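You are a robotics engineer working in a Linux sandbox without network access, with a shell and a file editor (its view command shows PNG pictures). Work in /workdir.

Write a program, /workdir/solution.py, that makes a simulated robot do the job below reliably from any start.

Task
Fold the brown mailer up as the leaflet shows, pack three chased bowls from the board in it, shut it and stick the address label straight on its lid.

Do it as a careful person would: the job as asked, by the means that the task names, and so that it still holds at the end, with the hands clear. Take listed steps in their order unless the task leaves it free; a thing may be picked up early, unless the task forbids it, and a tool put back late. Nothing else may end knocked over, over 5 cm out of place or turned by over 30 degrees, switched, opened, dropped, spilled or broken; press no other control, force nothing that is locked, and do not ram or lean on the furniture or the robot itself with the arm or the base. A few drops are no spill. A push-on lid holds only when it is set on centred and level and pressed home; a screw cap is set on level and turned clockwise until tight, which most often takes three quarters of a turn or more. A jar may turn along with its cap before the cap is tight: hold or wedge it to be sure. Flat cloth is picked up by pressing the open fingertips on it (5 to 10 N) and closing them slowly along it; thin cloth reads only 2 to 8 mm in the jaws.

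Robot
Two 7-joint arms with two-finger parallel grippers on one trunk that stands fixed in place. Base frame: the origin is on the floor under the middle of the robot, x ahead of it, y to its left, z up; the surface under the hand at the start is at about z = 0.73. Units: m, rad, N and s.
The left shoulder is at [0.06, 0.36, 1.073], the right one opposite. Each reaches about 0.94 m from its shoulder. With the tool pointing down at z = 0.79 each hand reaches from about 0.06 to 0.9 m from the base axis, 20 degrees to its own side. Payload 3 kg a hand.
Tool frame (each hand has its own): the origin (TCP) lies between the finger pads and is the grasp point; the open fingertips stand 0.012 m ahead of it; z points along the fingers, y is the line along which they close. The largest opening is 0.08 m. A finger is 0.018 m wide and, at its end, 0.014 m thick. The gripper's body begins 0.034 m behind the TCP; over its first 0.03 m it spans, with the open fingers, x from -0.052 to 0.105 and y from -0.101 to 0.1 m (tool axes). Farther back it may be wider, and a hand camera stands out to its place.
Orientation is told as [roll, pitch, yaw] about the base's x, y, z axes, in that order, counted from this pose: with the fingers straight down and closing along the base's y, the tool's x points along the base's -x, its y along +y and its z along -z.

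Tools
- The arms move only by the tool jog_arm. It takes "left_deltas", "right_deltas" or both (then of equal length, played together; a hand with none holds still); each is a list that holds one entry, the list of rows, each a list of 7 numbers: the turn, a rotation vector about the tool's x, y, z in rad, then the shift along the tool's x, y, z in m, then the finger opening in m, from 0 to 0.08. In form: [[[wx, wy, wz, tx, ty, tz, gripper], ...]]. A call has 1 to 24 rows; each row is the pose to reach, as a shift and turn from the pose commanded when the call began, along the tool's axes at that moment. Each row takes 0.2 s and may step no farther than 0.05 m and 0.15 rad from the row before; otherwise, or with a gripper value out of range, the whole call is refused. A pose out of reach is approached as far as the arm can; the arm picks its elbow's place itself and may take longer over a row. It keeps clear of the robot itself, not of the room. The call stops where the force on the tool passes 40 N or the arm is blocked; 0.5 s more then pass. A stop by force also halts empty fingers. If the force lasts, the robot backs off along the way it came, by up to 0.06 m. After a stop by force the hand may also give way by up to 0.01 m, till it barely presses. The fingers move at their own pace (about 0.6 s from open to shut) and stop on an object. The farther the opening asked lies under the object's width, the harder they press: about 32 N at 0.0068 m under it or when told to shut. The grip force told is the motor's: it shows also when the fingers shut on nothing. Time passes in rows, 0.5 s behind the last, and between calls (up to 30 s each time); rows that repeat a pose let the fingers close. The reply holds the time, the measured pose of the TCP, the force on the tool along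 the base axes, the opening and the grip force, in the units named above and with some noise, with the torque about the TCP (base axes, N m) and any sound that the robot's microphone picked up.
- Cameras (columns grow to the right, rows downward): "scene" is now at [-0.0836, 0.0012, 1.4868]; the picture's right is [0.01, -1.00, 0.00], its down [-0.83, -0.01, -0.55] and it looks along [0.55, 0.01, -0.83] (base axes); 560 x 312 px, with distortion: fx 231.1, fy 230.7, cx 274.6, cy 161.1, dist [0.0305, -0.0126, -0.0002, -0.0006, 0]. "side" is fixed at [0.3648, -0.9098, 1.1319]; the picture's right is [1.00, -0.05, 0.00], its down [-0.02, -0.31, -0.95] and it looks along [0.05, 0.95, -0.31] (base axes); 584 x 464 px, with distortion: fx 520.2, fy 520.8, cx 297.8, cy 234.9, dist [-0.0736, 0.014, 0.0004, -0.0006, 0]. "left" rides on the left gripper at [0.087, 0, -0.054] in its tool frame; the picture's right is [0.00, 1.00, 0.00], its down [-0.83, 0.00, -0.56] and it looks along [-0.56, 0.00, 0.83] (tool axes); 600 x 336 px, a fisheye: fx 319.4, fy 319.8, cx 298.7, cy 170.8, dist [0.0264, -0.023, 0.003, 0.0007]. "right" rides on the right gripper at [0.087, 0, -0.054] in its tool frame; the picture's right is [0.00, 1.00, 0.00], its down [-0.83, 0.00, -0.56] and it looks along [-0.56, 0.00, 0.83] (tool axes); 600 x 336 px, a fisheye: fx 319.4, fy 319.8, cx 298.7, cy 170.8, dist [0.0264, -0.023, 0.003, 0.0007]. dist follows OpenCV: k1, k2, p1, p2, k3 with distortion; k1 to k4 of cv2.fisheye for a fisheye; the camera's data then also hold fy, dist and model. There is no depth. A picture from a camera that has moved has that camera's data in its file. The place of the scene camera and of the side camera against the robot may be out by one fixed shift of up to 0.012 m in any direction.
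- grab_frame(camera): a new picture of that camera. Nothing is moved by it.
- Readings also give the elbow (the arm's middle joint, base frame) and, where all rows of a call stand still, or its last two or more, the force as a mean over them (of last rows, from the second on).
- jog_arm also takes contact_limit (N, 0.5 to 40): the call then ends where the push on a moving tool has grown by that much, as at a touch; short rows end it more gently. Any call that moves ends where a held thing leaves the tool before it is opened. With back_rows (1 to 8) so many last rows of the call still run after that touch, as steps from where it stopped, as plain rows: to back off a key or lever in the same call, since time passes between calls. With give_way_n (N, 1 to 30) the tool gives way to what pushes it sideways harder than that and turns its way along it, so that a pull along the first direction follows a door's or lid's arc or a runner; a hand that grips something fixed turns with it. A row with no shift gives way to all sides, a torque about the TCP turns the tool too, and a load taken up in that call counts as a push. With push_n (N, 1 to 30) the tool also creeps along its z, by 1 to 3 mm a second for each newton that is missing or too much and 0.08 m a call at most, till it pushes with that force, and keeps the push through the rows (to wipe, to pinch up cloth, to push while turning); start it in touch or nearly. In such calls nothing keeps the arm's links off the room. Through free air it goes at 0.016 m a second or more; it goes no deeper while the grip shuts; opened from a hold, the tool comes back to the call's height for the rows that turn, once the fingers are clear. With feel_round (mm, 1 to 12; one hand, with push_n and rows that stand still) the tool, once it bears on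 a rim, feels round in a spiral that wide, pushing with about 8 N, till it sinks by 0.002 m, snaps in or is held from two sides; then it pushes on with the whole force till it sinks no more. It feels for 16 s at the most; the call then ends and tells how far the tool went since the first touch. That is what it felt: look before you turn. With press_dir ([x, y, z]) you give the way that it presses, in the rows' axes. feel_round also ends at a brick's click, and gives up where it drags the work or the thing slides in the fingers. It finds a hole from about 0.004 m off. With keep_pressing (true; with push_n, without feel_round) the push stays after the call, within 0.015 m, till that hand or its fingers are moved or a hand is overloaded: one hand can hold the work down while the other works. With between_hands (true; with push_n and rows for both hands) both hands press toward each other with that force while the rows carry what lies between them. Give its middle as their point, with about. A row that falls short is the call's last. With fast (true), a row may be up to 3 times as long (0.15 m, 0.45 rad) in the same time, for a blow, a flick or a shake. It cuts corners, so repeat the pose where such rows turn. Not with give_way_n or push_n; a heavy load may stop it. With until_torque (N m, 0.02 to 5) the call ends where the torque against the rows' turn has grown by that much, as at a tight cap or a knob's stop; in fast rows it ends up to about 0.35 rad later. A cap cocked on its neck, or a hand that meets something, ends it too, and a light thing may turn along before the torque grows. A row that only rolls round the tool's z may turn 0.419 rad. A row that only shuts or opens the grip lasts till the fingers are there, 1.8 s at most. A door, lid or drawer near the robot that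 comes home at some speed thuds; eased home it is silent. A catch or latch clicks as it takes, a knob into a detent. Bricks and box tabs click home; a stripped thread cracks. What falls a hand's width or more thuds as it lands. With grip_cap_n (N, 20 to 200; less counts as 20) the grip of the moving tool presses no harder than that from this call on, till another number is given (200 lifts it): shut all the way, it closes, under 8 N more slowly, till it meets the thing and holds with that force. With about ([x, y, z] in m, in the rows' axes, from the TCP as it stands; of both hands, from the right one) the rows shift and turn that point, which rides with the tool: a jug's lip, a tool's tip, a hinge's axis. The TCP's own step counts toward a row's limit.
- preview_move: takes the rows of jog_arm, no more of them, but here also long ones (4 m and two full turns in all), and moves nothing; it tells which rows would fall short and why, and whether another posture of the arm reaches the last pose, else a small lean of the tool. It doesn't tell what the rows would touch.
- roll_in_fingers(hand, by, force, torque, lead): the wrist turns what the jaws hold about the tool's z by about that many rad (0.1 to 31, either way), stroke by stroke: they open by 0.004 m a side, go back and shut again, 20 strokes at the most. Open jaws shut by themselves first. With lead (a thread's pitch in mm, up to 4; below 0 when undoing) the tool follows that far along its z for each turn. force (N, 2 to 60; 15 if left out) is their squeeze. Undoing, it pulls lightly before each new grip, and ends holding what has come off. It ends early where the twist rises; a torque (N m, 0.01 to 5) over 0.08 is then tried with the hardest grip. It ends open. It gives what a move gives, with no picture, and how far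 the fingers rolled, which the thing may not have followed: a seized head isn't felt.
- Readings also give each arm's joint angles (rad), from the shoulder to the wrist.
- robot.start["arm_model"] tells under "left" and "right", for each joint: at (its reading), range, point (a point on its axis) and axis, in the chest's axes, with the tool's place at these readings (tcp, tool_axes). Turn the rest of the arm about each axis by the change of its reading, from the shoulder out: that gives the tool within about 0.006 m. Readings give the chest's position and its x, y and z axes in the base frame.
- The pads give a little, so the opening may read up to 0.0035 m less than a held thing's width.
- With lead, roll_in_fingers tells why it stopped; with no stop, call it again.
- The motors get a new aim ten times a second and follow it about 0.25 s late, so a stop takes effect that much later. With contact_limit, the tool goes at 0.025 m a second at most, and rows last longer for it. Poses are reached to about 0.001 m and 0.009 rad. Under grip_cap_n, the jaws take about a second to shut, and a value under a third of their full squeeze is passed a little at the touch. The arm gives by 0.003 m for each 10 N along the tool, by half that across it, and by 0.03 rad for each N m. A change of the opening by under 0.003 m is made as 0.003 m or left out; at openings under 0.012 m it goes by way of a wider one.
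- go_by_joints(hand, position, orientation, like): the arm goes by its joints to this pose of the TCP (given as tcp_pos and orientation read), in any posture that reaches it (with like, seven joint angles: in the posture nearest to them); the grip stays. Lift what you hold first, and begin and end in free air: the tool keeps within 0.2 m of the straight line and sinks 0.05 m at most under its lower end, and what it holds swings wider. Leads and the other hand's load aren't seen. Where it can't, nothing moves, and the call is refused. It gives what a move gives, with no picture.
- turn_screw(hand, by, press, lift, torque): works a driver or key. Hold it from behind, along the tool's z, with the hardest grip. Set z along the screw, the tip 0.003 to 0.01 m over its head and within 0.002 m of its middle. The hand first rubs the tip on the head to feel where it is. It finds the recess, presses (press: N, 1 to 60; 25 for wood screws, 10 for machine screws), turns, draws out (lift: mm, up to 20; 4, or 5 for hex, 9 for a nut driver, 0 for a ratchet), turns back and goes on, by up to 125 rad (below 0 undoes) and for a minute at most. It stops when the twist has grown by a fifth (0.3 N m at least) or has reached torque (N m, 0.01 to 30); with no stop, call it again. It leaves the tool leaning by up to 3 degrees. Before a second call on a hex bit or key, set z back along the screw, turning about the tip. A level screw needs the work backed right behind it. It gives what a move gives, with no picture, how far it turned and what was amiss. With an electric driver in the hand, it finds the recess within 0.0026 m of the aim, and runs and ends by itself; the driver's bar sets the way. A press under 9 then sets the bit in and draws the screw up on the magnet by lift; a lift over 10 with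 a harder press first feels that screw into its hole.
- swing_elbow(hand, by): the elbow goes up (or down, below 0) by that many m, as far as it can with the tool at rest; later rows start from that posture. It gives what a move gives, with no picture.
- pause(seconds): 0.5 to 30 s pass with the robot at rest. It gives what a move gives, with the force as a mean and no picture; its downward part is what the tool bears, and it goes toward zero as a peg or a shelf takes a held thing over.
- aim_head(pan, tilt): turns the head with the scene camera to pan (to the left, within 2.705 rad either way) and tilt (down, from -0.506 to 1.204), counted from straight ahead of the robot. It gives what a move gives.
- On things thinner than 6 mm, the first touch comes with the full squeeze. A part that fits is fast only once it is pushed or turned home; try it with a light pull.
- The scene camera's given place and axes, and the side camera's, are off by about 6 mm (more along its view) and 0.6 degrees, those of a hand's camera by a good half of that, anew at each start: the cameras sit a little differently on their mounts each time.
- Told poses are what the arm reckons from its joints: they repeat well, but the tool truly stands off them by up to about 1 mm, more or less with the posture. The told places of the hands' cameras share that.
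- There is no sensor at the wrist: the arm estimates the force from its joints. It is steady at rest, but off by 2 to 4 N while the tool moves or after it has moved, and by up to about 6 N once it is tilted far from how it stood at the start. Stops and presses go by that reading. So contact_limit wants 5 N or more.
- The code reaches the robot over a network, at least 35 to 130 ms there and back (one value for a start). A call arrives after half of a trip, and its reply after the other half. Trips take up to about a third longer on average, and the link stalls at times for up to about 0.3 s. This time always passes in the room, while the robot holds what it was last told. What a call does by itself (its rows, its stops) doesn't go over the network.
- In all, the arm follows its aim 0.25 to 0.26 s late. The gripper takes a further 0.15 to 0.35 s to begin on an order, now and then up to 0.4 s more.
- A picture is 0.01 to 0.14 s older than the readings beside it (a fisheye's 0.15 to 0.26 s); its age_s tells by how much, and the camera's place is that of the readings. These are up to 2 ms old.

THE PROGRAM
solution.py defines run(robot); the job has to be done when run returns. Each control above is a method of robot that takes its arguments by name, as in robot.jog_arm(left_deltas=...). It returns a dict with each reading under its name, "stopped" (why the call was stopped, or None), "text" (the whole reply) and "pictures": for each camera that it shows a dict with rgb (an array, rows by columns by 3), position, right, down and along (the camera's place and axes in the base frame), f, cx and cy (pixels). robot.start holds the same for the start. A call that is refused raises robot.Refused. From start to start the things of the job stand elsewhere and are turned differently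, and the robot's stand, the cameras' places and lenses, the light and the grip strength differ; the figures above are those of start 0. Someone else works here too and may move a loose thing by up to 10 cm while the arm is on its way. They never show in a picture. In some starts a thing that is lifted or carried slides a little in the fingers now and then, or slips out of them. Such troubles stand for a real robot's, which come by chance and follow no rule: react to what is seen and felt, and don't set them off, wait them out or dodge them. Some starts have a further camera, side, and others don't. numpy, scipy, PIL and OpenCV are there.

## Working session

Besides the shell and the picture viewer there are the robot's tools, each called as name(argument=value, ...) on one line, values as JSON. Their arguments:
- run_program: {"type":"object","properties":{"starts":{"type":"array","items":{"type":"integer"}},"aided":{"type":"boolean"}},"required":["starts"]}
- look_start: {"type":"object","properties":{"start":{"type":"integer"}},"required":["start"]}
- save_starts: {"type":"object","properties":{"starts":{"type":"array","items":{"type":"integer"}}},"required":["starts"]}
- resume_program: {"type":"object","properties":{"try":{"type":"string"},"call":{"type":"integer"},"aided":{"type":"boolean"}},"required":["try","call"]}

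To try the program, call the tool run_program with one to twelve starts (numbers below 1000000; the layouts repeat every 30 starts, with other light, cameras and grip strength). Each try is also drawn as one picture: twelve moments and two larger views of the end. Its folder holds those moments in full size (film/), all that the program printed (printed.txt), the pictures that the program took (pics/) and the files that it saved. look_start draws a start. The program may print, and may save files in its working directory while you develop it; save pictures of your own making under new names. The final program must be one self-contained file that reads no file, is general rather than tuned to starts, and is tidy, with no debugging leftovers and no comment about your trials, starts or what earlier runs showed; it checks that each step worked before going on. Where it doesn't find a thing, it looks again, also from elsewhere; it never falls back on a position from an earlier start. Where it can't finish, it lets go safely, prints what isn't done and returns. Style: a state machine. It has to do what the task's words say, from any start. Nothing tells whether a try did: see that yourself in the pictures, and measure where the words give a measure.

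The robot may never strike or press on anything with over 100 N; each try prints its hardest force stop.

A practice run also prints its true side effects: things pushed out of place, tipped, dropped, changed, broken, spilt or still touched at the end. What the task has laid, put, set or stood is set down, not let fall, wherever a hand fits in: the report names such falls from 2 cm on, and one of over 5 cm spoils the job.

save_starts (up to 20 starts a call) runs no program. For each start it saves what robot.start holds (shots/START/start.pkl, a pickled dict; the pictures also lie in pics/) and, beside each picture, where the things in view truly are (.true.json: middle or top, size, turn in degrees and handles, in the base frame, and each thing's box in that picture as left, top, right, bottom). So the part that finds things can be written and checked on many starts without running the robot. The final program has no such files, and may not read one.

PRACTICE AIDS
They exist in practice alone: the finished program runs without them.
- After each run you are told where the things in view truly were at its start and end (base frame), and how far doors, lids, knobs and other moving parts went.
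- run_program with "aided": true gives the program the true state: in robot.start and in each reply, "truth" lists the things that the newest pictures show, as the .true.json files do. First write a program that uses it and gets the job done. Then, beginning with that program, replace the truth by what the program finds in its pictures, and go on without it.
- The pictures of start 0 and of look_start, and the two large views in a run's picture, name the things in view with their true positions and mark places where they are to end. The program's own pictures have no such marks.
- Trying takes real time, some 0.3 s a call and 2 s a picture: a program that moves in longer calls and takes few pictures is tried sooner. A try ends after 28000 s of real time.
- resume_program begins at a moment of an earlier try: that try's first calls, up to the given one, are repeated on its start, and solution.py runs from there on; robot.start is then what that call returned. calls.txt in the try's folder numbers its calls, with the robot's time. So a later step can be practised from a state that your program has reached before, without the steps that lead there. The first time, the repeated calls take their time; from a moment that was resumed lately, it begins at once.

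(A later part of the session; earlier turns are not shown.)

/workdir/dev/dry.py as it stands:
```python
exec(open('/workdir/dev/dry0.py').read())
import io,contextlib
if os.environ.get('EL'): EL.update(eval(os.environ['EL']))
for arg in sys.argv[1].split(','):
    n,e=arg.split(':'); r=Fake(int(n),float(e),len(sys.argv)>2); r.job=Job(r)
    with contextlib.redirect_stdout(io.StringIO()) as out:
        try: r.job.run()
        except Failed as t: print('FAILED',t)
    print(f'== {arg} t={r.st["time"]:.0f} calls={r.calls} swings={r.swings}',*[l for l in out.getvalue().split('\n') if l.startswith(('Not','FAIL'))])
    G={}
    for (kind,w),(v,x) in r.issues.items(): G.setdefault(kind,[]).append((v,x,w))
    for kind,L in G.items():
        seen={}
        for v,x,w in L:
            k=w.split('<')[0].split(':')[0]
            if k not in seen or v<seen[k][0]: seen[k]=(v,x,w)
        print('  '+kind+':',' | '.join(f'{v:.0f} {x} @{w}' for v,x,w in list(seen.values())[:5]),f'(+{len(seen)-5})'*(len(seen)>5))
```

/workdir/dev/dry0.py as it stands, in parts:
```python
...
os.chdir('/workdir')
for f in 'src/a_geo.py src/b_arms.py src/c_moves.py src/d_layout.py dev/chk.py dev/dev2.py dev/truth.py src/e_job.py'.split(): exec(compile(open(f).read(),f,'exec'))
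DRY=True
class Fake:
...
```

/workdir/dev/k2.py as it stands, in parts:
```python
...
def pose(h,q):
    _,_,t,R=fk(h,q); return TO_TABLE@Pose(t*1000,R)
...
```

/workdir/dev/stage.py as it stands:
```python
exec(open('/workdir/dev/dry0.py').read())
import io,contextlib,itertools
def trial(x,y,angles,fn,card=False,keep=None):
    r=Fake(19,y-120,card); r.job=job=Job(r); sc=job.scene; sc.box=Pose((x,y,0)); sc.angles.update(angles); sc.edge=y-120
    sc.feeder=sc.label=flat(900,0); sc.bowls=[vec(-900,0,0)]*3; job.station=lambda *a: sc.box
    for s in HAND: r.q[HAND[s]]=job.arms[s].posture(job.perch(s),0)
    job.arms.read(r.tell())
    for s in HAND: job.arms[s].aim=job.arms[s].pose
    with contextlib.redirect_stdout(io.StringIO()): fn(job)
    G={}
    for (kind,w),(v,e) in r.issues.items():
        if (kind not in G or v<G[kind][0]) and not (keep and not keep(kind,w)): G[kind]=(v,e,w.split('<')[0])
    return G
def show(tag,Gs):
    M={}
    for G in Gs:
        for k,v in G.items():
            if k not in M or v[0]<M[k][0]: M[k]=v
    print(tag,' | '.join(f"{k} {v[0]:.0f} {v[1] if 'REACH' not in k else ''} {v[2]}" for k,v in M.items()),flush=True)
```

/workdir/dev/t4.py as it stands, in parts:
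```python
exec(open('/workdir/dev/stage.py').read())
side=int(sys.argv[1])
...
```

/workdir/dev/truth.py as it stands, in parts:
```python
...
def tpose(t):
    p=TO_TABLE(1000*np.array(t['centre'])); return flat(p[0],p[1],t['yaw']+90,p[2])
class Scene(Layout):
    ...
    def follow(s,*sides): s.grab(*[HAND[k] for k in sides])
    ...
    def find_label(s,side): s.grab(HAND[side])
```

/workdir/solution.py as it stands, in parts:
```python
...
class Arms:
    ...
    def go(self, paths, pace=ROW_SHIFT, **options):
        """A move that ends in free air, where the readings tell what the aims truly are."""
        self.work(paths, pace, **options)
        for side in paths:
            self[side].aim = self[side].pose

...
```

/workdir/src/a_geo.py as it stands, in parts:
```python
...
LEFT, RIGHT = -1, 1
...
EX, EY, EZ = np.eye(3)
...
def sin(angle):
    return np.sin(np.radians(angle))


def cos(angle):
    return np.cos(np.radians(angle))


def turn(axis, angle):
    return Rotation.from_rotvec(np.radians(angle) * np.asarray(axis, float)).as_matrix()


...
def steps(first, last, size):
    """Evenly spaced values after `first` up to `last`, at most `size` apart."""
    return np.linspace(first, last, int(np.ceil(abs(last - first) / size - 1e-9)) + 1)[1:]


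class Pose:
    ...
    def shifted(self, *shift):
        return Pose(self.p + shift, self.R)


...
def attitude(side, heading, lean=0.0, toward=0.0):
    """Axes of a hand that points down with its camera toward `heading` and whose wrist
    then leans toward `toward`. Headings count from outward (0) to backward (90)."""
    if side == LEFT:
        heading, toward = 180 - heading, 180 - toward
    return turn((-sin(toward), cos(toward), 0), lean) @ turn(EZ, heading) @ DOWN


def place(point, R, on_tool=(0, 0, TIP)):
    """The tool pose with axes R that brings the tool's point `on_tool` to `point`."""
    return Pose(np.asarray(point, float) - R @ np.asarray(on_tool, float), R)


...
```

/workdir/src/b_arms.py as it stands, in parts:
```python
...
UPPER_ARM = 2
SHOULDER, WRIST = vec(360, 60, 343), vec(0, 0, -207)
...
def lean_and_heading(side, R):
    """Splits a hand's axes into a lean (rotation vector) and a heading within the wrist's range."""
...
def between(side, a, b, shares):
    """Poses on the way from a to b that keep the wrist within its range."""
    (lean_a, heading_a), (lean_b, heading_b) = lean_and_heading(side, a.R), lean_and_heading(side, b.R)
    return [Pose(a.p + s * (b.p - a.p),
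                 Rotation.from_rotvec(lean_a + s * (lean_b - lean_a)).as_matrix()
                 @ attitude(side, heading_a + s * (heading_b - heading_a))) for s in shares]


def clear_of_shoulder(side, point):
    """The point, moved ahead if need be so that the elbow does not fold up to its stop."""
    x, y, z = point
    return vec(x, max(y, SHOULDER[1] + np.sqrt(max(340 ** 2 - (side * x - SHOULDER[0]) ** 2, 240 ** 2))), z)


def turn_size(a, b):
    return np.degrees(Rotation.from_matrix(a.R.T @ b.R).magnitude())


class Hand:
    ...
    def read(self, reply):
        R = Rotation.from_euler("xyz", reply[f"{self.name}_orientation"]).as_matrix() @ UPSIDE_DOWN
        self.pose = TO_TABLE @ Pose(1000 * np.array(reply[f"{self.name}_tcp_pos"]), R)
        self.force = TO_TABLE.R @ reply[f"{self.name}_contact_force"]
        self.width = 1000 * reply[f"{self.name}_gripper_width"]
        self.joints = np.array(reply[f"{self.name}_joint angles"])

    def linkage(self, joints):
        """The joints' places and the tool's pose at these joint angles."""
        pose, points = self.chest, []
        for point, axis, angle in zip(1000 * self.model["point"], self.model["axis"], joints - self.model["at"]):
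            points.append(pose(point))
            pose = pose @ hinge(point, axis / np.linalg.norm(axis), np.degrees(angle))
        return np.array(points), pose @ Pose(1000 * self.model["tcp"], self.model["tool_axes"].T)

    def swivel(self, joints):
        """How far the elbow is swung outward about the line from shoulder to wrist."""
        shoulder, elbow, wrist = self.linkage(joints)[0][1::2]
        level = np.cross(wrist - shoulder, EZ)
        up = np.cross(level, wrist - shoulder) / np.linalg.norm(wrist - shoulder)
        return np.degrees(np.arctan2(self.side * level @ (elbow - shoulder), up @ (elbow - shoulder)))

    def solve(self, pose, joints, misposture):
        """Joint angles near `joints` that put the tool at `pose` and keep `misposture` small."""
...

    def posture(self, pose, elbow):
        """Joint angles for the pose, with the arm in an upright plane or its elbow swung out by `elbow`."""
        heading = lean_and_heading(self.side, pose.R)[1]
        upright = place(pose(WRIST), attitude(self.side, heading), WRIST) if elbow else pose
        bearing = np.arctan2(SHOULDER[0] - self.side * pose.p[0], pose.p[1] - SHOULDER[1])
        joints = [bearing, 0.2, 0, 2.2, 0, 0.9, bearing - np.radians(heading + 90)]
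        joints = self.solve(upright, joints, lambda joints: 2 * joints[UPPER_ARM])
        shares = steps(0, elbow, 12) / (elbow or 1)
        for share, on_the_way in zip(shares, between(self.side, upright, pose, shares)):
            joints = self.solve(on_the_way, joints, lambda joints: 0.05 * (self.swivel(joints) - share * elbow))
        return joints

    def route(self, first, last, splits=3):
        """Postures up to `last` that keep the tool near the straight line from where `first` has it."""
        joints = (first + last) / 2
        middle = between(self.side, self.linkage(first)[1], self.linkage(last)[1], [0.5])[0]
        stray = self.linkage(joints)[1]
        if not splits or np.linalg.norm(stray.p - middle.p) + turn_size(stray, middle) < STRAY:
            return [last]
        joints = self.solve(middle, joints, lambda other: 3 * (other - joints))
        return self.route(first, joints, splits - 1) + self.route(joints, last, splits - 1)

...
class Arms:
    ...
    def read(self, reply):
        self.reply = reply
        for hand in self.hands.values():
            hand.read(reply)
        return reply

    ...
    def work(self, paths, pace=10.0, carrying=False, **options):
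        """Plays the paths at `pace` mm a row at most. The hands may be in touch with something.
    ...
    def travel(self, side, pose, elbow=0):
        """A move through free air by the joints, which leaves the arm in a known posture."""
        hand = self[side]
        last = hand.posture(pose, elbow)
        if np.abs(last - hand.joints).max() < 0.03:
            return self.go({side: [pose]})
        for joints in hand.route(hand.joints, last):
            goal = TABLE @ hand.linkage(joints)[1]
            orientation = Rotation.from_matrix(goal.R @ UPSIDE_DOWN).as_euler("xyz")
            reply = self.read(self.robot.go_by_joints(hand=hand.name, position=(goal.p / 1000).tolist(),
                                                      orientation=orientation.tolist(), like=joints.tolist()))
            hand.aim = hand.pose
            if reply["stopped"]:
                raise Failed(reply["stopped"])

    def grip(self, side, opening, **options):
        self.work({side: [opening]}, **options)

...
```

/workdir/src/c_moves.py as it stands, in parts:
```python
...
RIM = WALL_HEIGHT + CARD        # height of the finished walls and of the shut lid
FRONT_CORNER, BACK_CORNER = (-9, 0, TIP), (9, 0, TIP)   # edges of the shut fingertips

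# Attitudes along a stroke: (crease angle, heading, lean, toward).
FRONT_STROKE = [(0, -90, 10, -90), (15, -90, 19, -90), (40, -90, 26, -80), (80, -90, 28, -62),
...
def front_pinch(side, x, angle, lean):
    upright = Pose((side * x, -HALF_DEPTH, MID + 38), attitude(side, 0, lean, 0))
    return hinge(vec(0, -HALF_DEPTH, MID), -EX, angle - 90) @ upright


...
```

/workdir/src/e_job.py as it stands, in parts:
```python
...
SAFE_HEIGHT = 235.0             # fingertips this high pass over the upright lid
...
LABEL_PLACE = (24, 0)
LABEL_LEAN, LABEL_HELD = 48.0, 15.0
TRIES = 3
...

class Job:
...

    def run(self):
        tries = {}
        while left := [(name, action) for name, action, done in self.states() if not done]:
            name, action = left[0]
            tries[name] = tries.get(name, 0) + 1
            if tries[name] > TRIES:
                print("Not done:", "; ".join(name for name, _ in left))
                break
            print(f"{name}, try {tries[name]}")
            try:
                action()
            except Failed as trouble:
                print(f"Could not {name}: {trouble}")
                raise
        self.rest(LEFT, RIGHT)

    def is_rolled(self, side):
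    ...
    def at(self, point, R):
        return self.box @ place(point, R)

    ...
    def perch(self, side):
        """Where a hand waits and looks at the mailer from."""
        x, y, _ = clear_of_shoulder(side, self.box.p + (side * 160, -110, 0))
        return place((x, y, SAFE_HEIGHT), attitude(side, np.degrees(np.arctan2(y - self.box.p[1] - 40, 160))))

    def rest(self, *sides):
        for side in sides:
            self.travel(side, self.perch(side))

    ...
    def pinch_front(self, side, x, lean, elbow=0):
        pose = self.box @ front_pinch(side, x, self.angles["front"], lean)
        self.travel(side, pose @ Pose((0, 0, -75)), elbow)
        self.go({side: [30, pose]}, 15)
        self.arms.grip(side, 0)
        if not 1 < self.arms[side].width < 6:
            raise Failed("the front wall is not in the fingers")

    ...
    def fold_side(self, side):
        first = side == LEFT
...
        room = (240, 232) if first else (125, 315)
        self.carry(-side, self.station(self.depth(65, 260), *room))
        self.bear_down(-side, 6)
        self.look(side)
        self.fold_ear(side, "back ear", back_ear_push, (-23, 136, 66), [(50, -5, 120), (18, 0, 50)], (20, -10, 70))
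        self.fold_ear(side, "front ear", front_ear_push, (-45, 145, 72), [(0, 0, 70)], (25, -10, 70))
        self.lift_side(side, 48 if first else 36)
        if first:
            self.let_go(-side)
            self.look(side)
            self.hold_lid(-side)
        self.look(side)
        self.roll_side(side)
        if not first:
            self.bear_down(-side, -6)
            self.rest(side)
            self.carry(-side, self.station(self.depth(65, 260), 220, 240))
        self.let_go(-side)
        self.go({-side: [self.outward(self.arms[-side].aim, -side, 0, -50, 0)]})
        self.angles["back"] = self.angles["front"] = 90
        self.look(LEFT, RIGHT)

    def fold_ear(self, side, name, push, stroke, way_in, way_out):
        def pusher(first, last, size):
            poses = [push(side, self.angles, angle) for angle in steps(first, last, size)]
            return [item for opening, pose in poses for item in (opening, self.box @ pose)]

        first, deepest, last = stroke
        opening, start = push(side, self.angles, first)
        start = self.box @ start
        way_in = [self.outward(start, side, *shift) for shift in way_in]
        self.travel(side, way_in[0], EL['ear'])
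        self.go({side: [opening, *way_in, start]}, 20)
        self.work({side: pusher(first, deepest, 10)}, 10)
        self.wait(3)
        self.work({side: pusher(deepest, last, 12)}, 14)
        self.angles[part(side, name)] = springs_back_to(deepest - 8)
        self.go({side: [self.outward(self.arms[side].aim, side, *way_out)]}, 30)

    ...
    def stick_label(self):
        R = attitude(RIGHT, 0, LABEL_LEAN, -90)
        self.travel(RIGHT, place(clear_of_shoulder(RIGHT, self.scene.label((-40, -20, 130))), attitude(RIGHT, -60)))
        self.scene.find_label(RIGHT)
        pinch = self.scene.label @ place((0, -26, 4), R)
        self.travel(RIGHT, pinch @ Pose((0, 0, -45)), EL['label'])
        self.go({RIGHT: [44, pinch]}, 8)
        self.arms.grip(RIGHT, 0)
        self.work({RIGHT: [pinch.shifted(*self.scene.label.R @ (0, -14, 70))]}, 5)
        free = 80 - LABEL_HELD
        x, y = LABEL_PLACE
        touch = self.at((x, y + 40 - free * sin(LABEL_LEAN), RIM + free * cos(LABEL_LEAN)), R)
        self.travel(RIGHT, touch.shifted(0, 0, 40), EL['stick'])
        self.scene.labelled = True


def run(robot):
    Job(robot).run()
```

```bash
cd /workdir; python3 - <<'E'
s=open('src/b_arms.py').read()
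i=s.index('    def posture'); j=s.index('    def route(')
s=s[:i]+'''    def postures(self, pose, elbow):
        """Joint angles on the way from an upright tool, with the arm in an upright plane, to the pose
        with the elbow swung out by `elbow`; the wrist stays where it is."""
        lean, heading = lean_and_heading(self.side, pose.R)
        upright = place(pose(WRIST), attitude(self.side, heading), WRIST)
        bearing = np.arctan2(SHOULDER[0] - self.side * upright.p[0], upright.p[1] - SHOULDER[1])
        joints = [bearing, 0.2, 0, 2.2, 0, 0.9, bearing - np.radians(heading + 90)]
        postures = [self.solve(upright, joints, lambda joints: 2 * joints[UPPER_ARM])]
        shares = steps(0, 1, 12 / max(abs(elbow), np.degrees(np.linalg.norm(lean)), 1))
        for share, tilted in zip(shares, between(self.side, upright, pose, shares)):
            def misposture(joints):
                return 0.05 * (self.swivel(joints) - share * elbow) if elbow else 2 * joints[UPPER_ARM]

            postures.append(self.solve(place(pose(WRIST), tilted.R, WRIST), postures[-1], misposture))
        return postures

'''+s[j:]
s=s.replace("last = hand.posture(pose, elbow)","last = hand.postures(pose, elbow)[-1]")
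open('src/b_arms.py','w').write(s)
s=open('dev/stage.py').read().replace(".posture(job.perch(s),0)",".postures(job.perch(s),0)[-1]"); open('dev/stage.py','w').write(s)
E
cat > dev/t6.py <<'E'
exec(open('/workdir/dev/stage.py').read())
r=Fake(19,400,None); job=Job(r); H=job.arms[RIGHT]; lo,hi=H.model['range'].T
LB=[]
for n in range(30):
    t=[t for t in Fake(n,0,None).start['truth'] if t['name']=='address label'][0]; LB.append(tpose(t))
def f(P,el):
    q=H.postures(P,el)[-1]; T=H.linkage(q)[1]; e=np.linalg.norm(T.p-P.p)+5*turn_size(T,P); m=np.minimum(q-lo,hi-q).min()
    return '#' if e>2 else '+' if m<0.2 else 's' if abs(q[5])<0.2 else '.'
head=float(sys.argv[1])
for b in (-50,-25,0,25,50):
  for el in (-25,0,30):
    R=attitude(RIGHT,head,48,-90)@turn(EY,b if head==0 else -b)
    print(head,b,el,'z%+.1f'%R[0,2],''.join(f(L@place((0,-26,4),R),el) for L in LB),''.join(f(place((x+24,y-20,75),R),el) for x,y in ((0,470),(-60,530),(40,530),(40,570),(-100,570))))
E
python3 dev/t6.py 0 > /tmp/a.txt & python3 dev/t6.py -180 > /tmp/b.txt; wait; cat /tmp/a.txt /tmp/b.txt
```

```text
0.0 -50 -25 z-0.8 #++#+#+++++#++#+#++++++++#++++ ####+
0.0 -50 0 z-0.8 #++#+#+++++#+s#+#++++++++#++++ ####+
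0.0 -50 30 z-0.8 #.+#+#+++++#++#+#++++++.+#++++ #####
0.0 -25 -25 z-0.4 #++#+##++#+#++#+##++#+#++#++## ####+
0.0 -25 0 z-0.4 #+.#+##+s#+#++#+##++#+#+s#++## ####+
0.0 -25 30 z-0.4 #++#+##++#+#++#+##++#+#++#++## ####.
0.0 0 -25 z-0.0 ++##+#+###++#+++++++#+.#++##+# ...s.
0.0 0 0 z-0.0 ++##+#+##.+s#+++s+++##.#++##+# .....
0.0 0 30 z-0.0 ++##+#+##.++#+++++++#..#++##+# .....
0.0 25 -25 z+0.4 +##+++.+#.s.++#s.s+++..##.++s+ .....
0.0 25 0 z+0.4 +##+++.+#.+.+s#s.s+s+..##.++s+ .....
0.0 25 30 z+0.4 +##+++.+#.+.++#s.s+++..##.++s+ .....
0.0 50 -25 z+0.8 .#+.+...+...s.....+.+..#+..+.. .....
0.0 50 0 z+0.8 .#++++.++...s+.+..+++..#+.++.+ .....
0.0 50 30 z+0.8 .#+.+..++...s.....+.+..#+..+.. .....
-180.0 -50 -25 z-0.8 +..+.+.....+..+.+..#..+..+...# ####+
-180.0 -50 0 z-0.8 +..+++.+...+.s+....#+....+++.# ####.
-180.0 -50 30 z-0.8 +..+.+........+....#..+..+...# #####
-180.0 -25 -25 z-0.4 #..+.##..#+#+.#+##..+.#..#..++ ####+
-180.0 -25 0 z-0.4 #..+.##..#+#+.#+##....#..#..++ #####
-180.0 -25 30 z-0.4 #..+.##..#+#+.#+##...s#..#..+. #####
-180.0 0 -25 z-0.0 +.+#+#+#+#++++++#+.+#++..+##+# ++##+
-180.0 0 0 z-0.0 +.+#+#+#+#+s++++#+++##+..+##+# +s##+
-180.0 0 30 z-0.0 +s.#+#+#.#++++++#+++##+.++##+# ++##+
-180.0 25 -25 z+0.4 +##s++###+s#++#s#+++++####+#s+ #####
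-180.0 25 0 z+0.4 +##s++###++#+s#s#++s++####+#s+ #####
-180.0 25 30 z+0.4 +##s++###++#++#s#+++++####+#s+ #####
-180.0 50 -25 z+0.8 ####+##+###.+#####+#+#.###++## #####
-180.0 50 0 z+0.8 ####+##+###.+#####+#+#.###++## #####
-180.0 50 30 z+0.8 ####+##+###.+#####+#+#.###++## #####
```

```bash
cd /workdir; python3 - <<'E'
def rep(a,b,n=1):
    global s
    assert s.count(a)==n,(a,s.count(a))
    s=s.replace(a,b)
s=open('src/e_job.py').read()
i=s.index("        R = attitude(RIGHT, 0, LABEL_LEAN"); j=s.index("\n\ndef run(")
s=s[:i]+'''        self.travel(RIGHT, place(clear_of_shoulder(RIGHT, self.scene.label((-40, -20, 130))), attitude(RIGHT, -60)))
        self.scene.find_label(RIGHT)
        label = self.scene.label
        pinch = label @ label_pinch(-8, -25, 4)
        before = pinch.shifted(*label.R @ (0, -30, 30))
        self.travel(RIGHT, before.shifted(0, 0, 70), 20)
        self.go({RIGHT: [44, before]}, 15)
        self.go({RIGHT: [pinch]}, 8)
        self.arms.grip(RIGHT, 0)
        self.work({RIGHT: [pinch.shifted(*label.R @ (0, -14, 70))]}, 5)
        free = 80 - LABEL_HELD
        x, y = LABEL_PLACE
        touch = self.box @ label_pinch(x - 8, y + 40 - free * sin(LABEL_LEAN), RIM + free * cos(LABEL_LEAN))
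        self.travel(LEFT, self.at((-260, 40, SAFE_HEIGHT), attitude(LEFT, 0)))
        self.travel(RIGHT, touch.shifted(0, 0, 50))
        self.scene.follow(LEFT)
        self.scene.labelled = True
'''+s[j:]
rep("LABEL_LEAN, LABEL_HELD = 48.0, 15.0","LABEL_HELD = 15.0")
rep("EL={'lean':22,'ear':0,'label':50,'stick':20,'lifter':15,'front':30,'crease':30,'over':0,'side-1':45,'side1':22}","EL={'lifter':0,'front':25,'crease':20,'over':0}")
rep("self.pinch_front(-side, 80 if first else 72, EL['lean'], EL['side'+str(side)])","self.pinch_front(-side, *((82, 22, 21) if first else (72, 28, 0)))")
rep("way_in[0], EL['ear'])","way_in[0], 22 if (side, name) == (RIGHT, \"back ear\") else 0)")
open('src/e_job.py','w').write(s)
s=open('src/c_moves.py').read()
rep("MID + 38)","MID + 41)")
s+='''

def label_pinch(x, y, z):
    """The right hand coming from the left, with its pads in a plane that rises toward the robot
    and their leading corner at this point."""
    return place((x, y, z), attitude(RIGHT, 0, LABEL_LEAN, -90) @ turn(EY, 58), FRONT_CORNER)
'''
rep("# Attitudes along","LABEL_LEAN = 48.0               # the held label stands this far off upright\n\n# Attitudes along")
open('src/c_moves.py','w').write(s)
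s=open('dev/dry.py').read()
rep("    for (kind,w),(v,x) in r.issues.items(): G","    for (kind,w),(v,x) in r.issues.items():\n        if not ('card' in kind and v>-2.5): G")
open('dev/dry.py','w').write(s)
E
(python3 dev/dry.py 19:416.5,1:440,14:300 card > /tmp/a.txt &  python3 dev/dry.py 21:505,0:210,5:300 card > /tmp/b.txt; wait); cat /tmp/a.txt /tmp/b.txt
```

```text
== 19:416.5 t=683 calls=230 swings=91
  limit left: 0 j6 @lift_front:9<fold_front:3 
  card right: -7 right wing:body @lift_back:8<fold_back:4 
  hands: -39 tip/wrist @rest:2 
  gap: -29 l7/l7 @rest:2 
== 1:440 t=692 calls=230 swings=94
  card right: -7 right wing:body @lift_back:8<fold_back:4 
  hands: -39 tip/wrist @rest:2 
  gap: -29 l7/l7 @rest:2 
== 14:300 t=705 calls=229 swings=99
  limit left: 0 j7 @lift_front:9<fold_front:3 
  card right: -7 right wing:body @lift_back:8<fold_back:4 
  hands: -39 tip/wrist @rest:2 
  gap: -29 l7/l7 @rest:2 
== 21:505 t=689 calls=230 swings=92
  card right: -7 right wing:body @lift_back:8<fold_back:4 | -4 tuck:fin @push_back_over:8<fold_back:5 
  REACH right: -19 [ 0.6  1.2  0.   0.6 -0.   1.3  0.6] @push_back_over:8<fold_back:5 
  limit left: 0 j6 @fold_tuck:9 
  hands: -39 tip/wrist @rest:2 
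  gap: -28 l7/l7 @rest:2 
== 0:210 t=735 calls=231 swings=110
  elbow: -456  @lift_front:6<fold_front:3 | -539  @pinch_front:2<crease_back:8 | -544  @crease_back:10<fold_back:2 | -459  @let_go:3<crease_back:19 | -493  @rest:2<look:1 (+1)
  limit left: 0 j6 @lift_front:9<fold_front:3 | 0 j2 @pack_bowl:20<pack:3 
  REACH left: -19 [ 2.7  0.2 -1.7  2.8 -0.9  0.1  1.9] @lift_front:15<fold_front:3 
  card right: -7 right wing:body @lift_back:8<fold_back:4 
  gap: 18 l6/fork @fold_ear:11<fold_side:7 | -32 l7/l7 @rest:2 
  hands: -39 block/wrist @rest:2 
== 5:300 t=713 calls=230 swings=102
  limit left: 0 j6 @lift_front:9<fold_front:3 
  card right: -7 right wing:body @lift_back:8<fold_back:4 
  hands: -39 block/wrist @rest:2 
  gap: -29 l7/l7 @rest:2 
```

```bash
cd /workdir; python3 - <<'E'
s=open('src/e_job.py').read()
s=s.replace("                raise\n        self.rest(LEFT, RIGHT)","                raise\n        self.rest(RIGHT, LEFT)")
open('src/e_job.py','w').write(s)
E
dev/mk2
```

```text
(no output)
```

run_program(starts=[19], aided=true)

```text
start 19: the program crashed; ended at 10 s after 12 calls; force stops 0; side effects: none; picture: runs/056_start19/film.png
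truly, at the start (base frame, m): brown mailer middle [0.546, 0.001, 0.731], turned -90.0 degrees; chased bowl middle [0.619, 0.35, 0.751], turned -71.0 degrees; brown mailer inside top [0.55, 0.001, 0.733], turned -90.0 degrees; chased bowl middle [0.529, 0.318, 0.751], turned -71.0 degrees; chased bowl middle [0.709, 0.381, 0.751], turned -71.0 degrees; address label middle [0.528, -0.323, 0.805], turned -92.0 degrees; brown mailer right front ear middle [0.462, -0.125, 0.731], turned to -0.0 degrees (shut 90.0, open 0.0); brown mailer front wall middle [0.461, 0.001, 0.731], turned to 0.0 degrees (shut 90.0, open 0.0); brown mailer right outer wall middle [0.546, -0.129, 0.731], turned to -0.0 degrees (shut 90.0, open 0.0); brown mailer right wall top middle [0.546, -0.159, 0.731], turned to 0.0 degrees (shut 90.0, open 0.0); brown mailer right inner wall middle [0.546, -0.188, 0.731], turned to 0.0 degrees (shut 90.0, open 0.0); brown mailer right back ear middle [0.631, -0.125, 0.731], turned to 0.0 degrees (shut 90.0, open 0.0); brown mailer back wall middle [0.632, 0.001, 0.731], turned to -0.0 degrees (shut 90.0, open 0.0); brown mailer left front ear middle [0.462, 0.127, 0.731], turned to -0.0 degrees (shut 90.0, open 0.0); brown mailer left outer wall middle [0.546, 0.131, 0.731], turned to -0.0 degrees (shut 90.0, open 0.0); board middle [0.619, 0.35, 0.735], turned -71.0 degrees
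truly, at the end (base frame, m): brown mailer middle [0.546, 0.001, 0.731], turned -90.0 degrees; chased bowl middle [0.619, 0.35, 0.751], turned -71.0 degrees; brown mailer inside top [0.55, 0.001, 0.733], turned -90.0 degrees; chased bowl middle [0.529, 0.318, 0.751], turned -71.0 degrees; chased bowl middle [0.709, 0.381, 0.751], turned -71.0 degrees; address label middle [0.528, -0.323, 0.805], turned -92.0 degrees; brown mailer left front ear middle [0.462, 0.127, 0.731], turned to -0.0 degrees (shut 90.0, open 0.0); brown mailer right front ear middle [0.462, -0.125, 0.731], turned to -0.0 degrees (shut 90.0, open 0.0); brown mailer left wall top middle [0.546, 0.161, 0.731], turned to 0.0 degrees (shut 90.0, open 0.0); brown mailer right wall top middle [0.546, -0.159, 0.731], turned to 0.0 degrees (shut 90.0, open 0.0); brown mailer left inner wall middle [0.546, 0.19, 0.731], turned to 0.0 degrees (shut 90.0, open 0.0); brown mailer left outer wall middle [0.546, 0.131, 0.731], turned to -0.0 degrees (shut 90.0, open 0.0); brown mailer right inner wall middle [0.546, -0.188, 0.731], turned to 0.0 degrees (shut 90.0, open 0.0); brown mailer right outer wall middle [0.546, -0.129, 0.731], turned to -0.0 degrees (shut 90.0, open 0.0); brown mailer front wall middle [0.461, 0.001, 0.731], turned to 0.0 degrees (shut 90.0, open 0.0); label feeder middle [0.571, -0.325, 0.767], turned -92.0 degrees
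truly, parts that move: brown mailer right front ear turns from 90 (shut) to 0 (open) degrees: -0 at the start, -0 to -0 on the way, -0 at the end; brown mailer front wall turns from 90 (shut) to 0 (open) degrees: 0 at the start, 0 to 0 on the way, 0 at the end; brown mailer right outer wall turns from 90 (shut) to 0 (open) degrees: -0 at the start, -0 to -0 on the way, -0 at the end; brown mailer right wall top turns from 90 (shut) to 0 (open) degrees: 0 at the start, 0 to 0 on the way, 0 at the end; brown mailer right inner wall turns from 90 (shut) to 0 (open) degrees: 0 at the start, 0 to 0 on the way, 0 at the end; brown mailer right back ear turns from 90 (shut) to 0 (open) degrees: 0 at the start, 0 to 0 on the way, 0 at the end; brown mailer back wall turns from 90 (shut) to 0 (open) degrees: -0 at the start, -0 to -0 on the way, -0 at the end; brown mailer left front ear turns from 90 (shut) to 0 (open) degrees: -0 at the start, -0 to -0 on the way, -0 at the end
find the things, try 1
   <1 t=1> M=-1,546,y0 d=0,0,0
   <2 t=3> M=-1,546,y0 d=0,0,0
   <3 t=6> M=-1,546,y0 d=0,0,0
   <4 t=10> M=-1,546,y0 d=0,0,0
fold the front wall up, try 1
Traceback (most recent call last):
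  File "solution.py", line 1245, in run
    Job(robot).run()
    ~~~~~~~~~~~~~~^^
  File "solution.py", line 776, in run
    action()
    ~~~~~~^^
  File "solution.py", line 893, in fold_front
    self.bring_to_edge()
    ~~~~~~~~~~~~~~~~~~^^
  File "solution.py", line 899, in bring_to_edge
    goal = self.station(self.scene.edge + 88, 232, 232)
                        ~~~~~~~~~~~~~~~~^~~~
TypeError: unsupported operand type(s) for +: 'function' and 'int'
```

```bash
cd /workdir; ls; ls src dev; wc -l src/* dev/*.py; cat src/a_geo.py
```

```text
cam.py
dev
geo.py
pics
runs
shots
solution.py
src
start0
v
dev:
chk.py
dev.py
dev2.py
dry.py
dry0.py
e1.py
e10.py
e11.py
e12.py
e13.py
e14.py
e15.py
e16.py
e17.py
e18.py
e19.py
e2.py
e20.py
e3.py
e4.py
e5.py
e6.py
e7.py
e8.py
e9.py
fake.py
k2.py
kin.py
lg.py
lib0.py
mk
mk2
o1.py
opt.py
opt_ear.py
scan.py
stage.py
steps.py
t1.py
t2.py
t3.py
t4.py
t5.py
t6.py
truth.py

src:
a_geo.py
b_arms.py
c_moves.py
d_layout.py
e_job.py
   166 src/a_geo.py
   229 src/b_arms.py
   148 src/c_moves.py
    87 src/d_layout.py
   520 src/e_job.py
    53 dev/chk.py
    73 dev/dev.py
    54 dev/dev2.py
    18 dev/dry.py
    85 dev/dry0.py
    27 dev/e1.py
    20 dev/e10.py
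    34 dev/e11.py
    29 dev/e12.py
    32 dev/e13.py
    32 dev/e14.py
    23 dev/e15.py
     7 dev/e16.py
     9 dev/e17.py
     2 dev/e18.py
     7 dev/e19.py
    18 dev/e2.py
    13 dev/e20.py
    23 dev/e3.py
    37 dev/e4.py
    37 dev/e5.py
    44 dev/e6.py
    32 dev/e7.py
    23 dev/e8.py
    22 dev/e9.py
    27 dev/fake.py
    27 dev/k2.py
    29 dev/kin.py
     7 dev/lg.py
    97 dev/lib0.py
    25 dev/o1.py
    27 dev/opt.py
    30 dev/opt_ear.py
    48 dev/scan.py
    19 dev/stage.py
   242 dev/steps.py
     7 dev/t1.py
    13 dev/t2.py
    12 dev/t3.py
     7 dev/t4.py
    13 dev/t5.py
    13 dev/t6.py
    41 dev/truth.py
  2588 total
"""Folds a roll-end mailer, packs three bowls in it, shuts it and labels it.

Lengths are in mm and angles in degrees, except where the robot's own calls are made.
The mailer's frame has its origin on the table under the middle of the base, X toward
the right side wall, Y toward the lid and Z up.
"""
import re

import cv2
import numpy as np
from scipy import ndimage, optimize
from scipy.spatial.transform import Rotation

LEFT, RIGHT = -1, 1
HAND = {LEFT: "left", RIGHT: "right"}
EX, EY, EZ = np.eye(3)


def vec(*values):
    return np.array(values, float)


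def sin(angle):
    return np.sin(np.radians(angle))


def cos(angle):
    return np.cos(np.radians(angle))


def turn(axis, angle):
    return Rotation.from_rotvec(np.radians(angle) * np.asarray(axis, float)).as_matrix()


def wrap(angle):
    return (angle + 180) % 360 - 180


def steps(first, last, size):
    """Evenly spaced values after `first` up to `last`, at most `size` apart."""
    return np.linspace(first, last, int(np.ceil(abs(last - first) / size - 1e-9)) + 1)[1:]


class Pose:
    """A rigid placement; `a @ b` chains two, `a(points)` places points."""

    def __init__(self, p=(0, 0, 0), R=np.eye(3)):
        self.p, self.R = np.array(p, float), R

    def __matmul__(self, other):
        return Pose(self(other.p), self.R @ other.R)

    def __call__(self, points):
        return np.asarray(points, float) @ self.R.T + self.p

    def inverse(self):
        return Pose(-self.R.T @ self.p, self.R.T)

    def shifted(self, *shift):
        return Pose(self.p + shift, self.R)


def yaw_of(pose):
    return np.degrees(np.arctan2(pose.R[1, 0], pose.R[0, 0]))


def hinge(point, axis, angle):
    R = turn(axis, angle)
    return Pose(point - R @ np.asarray(point, float), R)


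# ---------------------------------------------------------------- the hand

TIP = 11.7                      # how far the fingertips stand ahead of the TCP
DOWN = np.diag([1.0, -1.0, -1.0])


def attitude(side, heading, lean=0.0, toward=0.0):
    """Axes of a hand that points down with its camera toward `heading` and whose wrist
    then leans toward `toward`. Headings count from outward (0) to backward (90)."""
    if side == LEFT:
        heading, toward = 180 - heading, 180 - toward
    return turn((-sin(toward), cos(toward), 0), lean) @ turn(EZ, heading) @ DOWN


def place(point, R, on_tool=(0, 0, TIP)):
    """The tool pose with axes R that brings the tool's point `on_tool` to `point`."""
    return Pose(np.asarray(point, float) - R @ np.asarray(on_tool, float), R)


def hand_boxes(opening):
    """The gripper as boxes (low corner, high corner) in its tool frame, fingertips first."""
    half = opening / 2
    boxes = []
    for reach, top, end in ((14, -9, TIP), (19, -19, -9), (26, -34, -19)):
        boxes += [((-9, half, top), (9, half + reach, end)), ((-9, -half - reach, top), (9, -half, end))]
    boxes += [((-20, -102, -70), (20, 102, -34)), ((-26, -102, -108), (26, 102, -70)),
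              ((-52, -16, -80), (-20, 16, -36)), ((20, -7, -85), (80, 7, -58)),
              ((70, -20, -85), (108, 20, -41)), ((-42, -42, -270), (42, 42, -108))]
    return np.array(boxes, float)


# ---------------------------------------------------------------- the blank

CARD = 3.0
MID = CARD / 2                  # the creases lie in the middle of the card
HALF_DEPTH, HALF_WIDTH = 59.0, 103.2
FRONT_HEIGHT, WALL_HEIGHT = 52.5, 53.2
WALL_TOP, INNER_HEIGHT = 6.7, 51.4
LID_DEPTH, TUCK_DEPTH = 114.4, 47.4
EAR_X, WING_X, WING_DEPTH = 100.0, 92.0, 44.0
LID_Y = HALF_DEPTH + WALL_HEIGHT
TUCK_Y = LID_Y + LID_DEPTH


def blank():
    """Panels of the flat blank: name -> (parent, point on its crease, crease axis, outline)."""
    def mirrored(half):
        return half + [(-x, y) for x, y in half[::-1]]

    def arc(x, y, radius, first, last, count):
        return [(x + radius * cos(a), y + radius * sin(a)) for a in np.linspace(first, last, count)]

    edge, end = -HALF_DEPTH - FRONT_HEIGHT, TUCK_Y + TUCK_DEPTH
    panels = {
        "base": (None, (0, 0), EX, mirrored([(HALF_WIDTH, -HALF_DEPTH), (HALF_WIDTH, HALF_DEPTH)])),
        "front": ("base", (0, -HALF_DEPTH), -EX,
                  mirrored(arc(0, edge, 10, 80, 0, 5) + [(EAR_X, edge), (EAR_X, -HALF_DEPTH)])),
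        "back": ("base", (0, HALF_DEPTH), EX, mirrored([(EAR_X, HALF_DEPTH), (EAR_X, LID_Y)])),
        "lid": ("back", (0, LID_Y), EX, mirrored([(WING_X, LID_Y), (WING_X, TUCK_Y)])),
        "tuck": ("lid", (0, TUCK_Y), EX, mirrored([(88, TUCK_Y)] + arc(68, end - 20, 20, 0, 90, 6))),
    }
    top_x = HALF_WIDTH + WALL_HEIGHT
    inner_x = top_x + WALL_TOP
    end_x = inner_x + INNER_HEIGHT
    ear = [(EAR_X, 62), (155, 62), (155, 95), (132, 109), (EAR_X, 110)]
    wing = [(WING_X, 114), (107, 120), (120, 131), (130, 146), (136, 164), (136, 204), (WING_X, 220)]
    inner = [(inner_x, -56.5), (end_x, -53.5), (end_x, -42), (end_x + 3, -42), (end_x + 3, -20), (end_x, -20)]
    inner += [(x, -y) for x, y in inner[::-1]]
    for side, name in HAND.items():
        def add(part, parent, x, outline):
            panels[f"{name} {part}"] = (parent, (side * x, 0), -side * EY, [(side * u, v) for u, v in outline])

        add("front ear", "front", EAR_X, [(x, -y) for x, y in ear])
        add("back ear", "back", EAR_X, ear)
        add("wing", "lid", WING_X, wing)
        add("outer", "base", HALF_WIDTH, [(HALF_WIDTH, -60.5), (top_x, -60.5), (top_x, 60.5), (HALF_WIDTH, 60.5)])
        add("top", f"{name} outer", top_x, [(top_x, -58), (inner_x, -58), (inner_x, 58), (top_x, 58)])
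        add("inner", f"{name} top", inner_x, inner)
    return {name: (parent, vec(*point, MID), axis, np.array([(x, y, MID) for x, y in outline]))
            for name, (parent, point, axis, outline) in panels.items()}


PANELS = blank()


def fold(angles):
    """For each panel, the pose that takes it from the flat blank to these crease angles."""
    poses = {}
    for name, (parent, point, axis, _) in PANELS.items():
        poses[name] = poses[parent] @ hinge(point, axis, angles.get(name, 0.0)) if parent else Pose()
    return poses


def part(side, name):
    return f"{HAND[side]} {name}"
```

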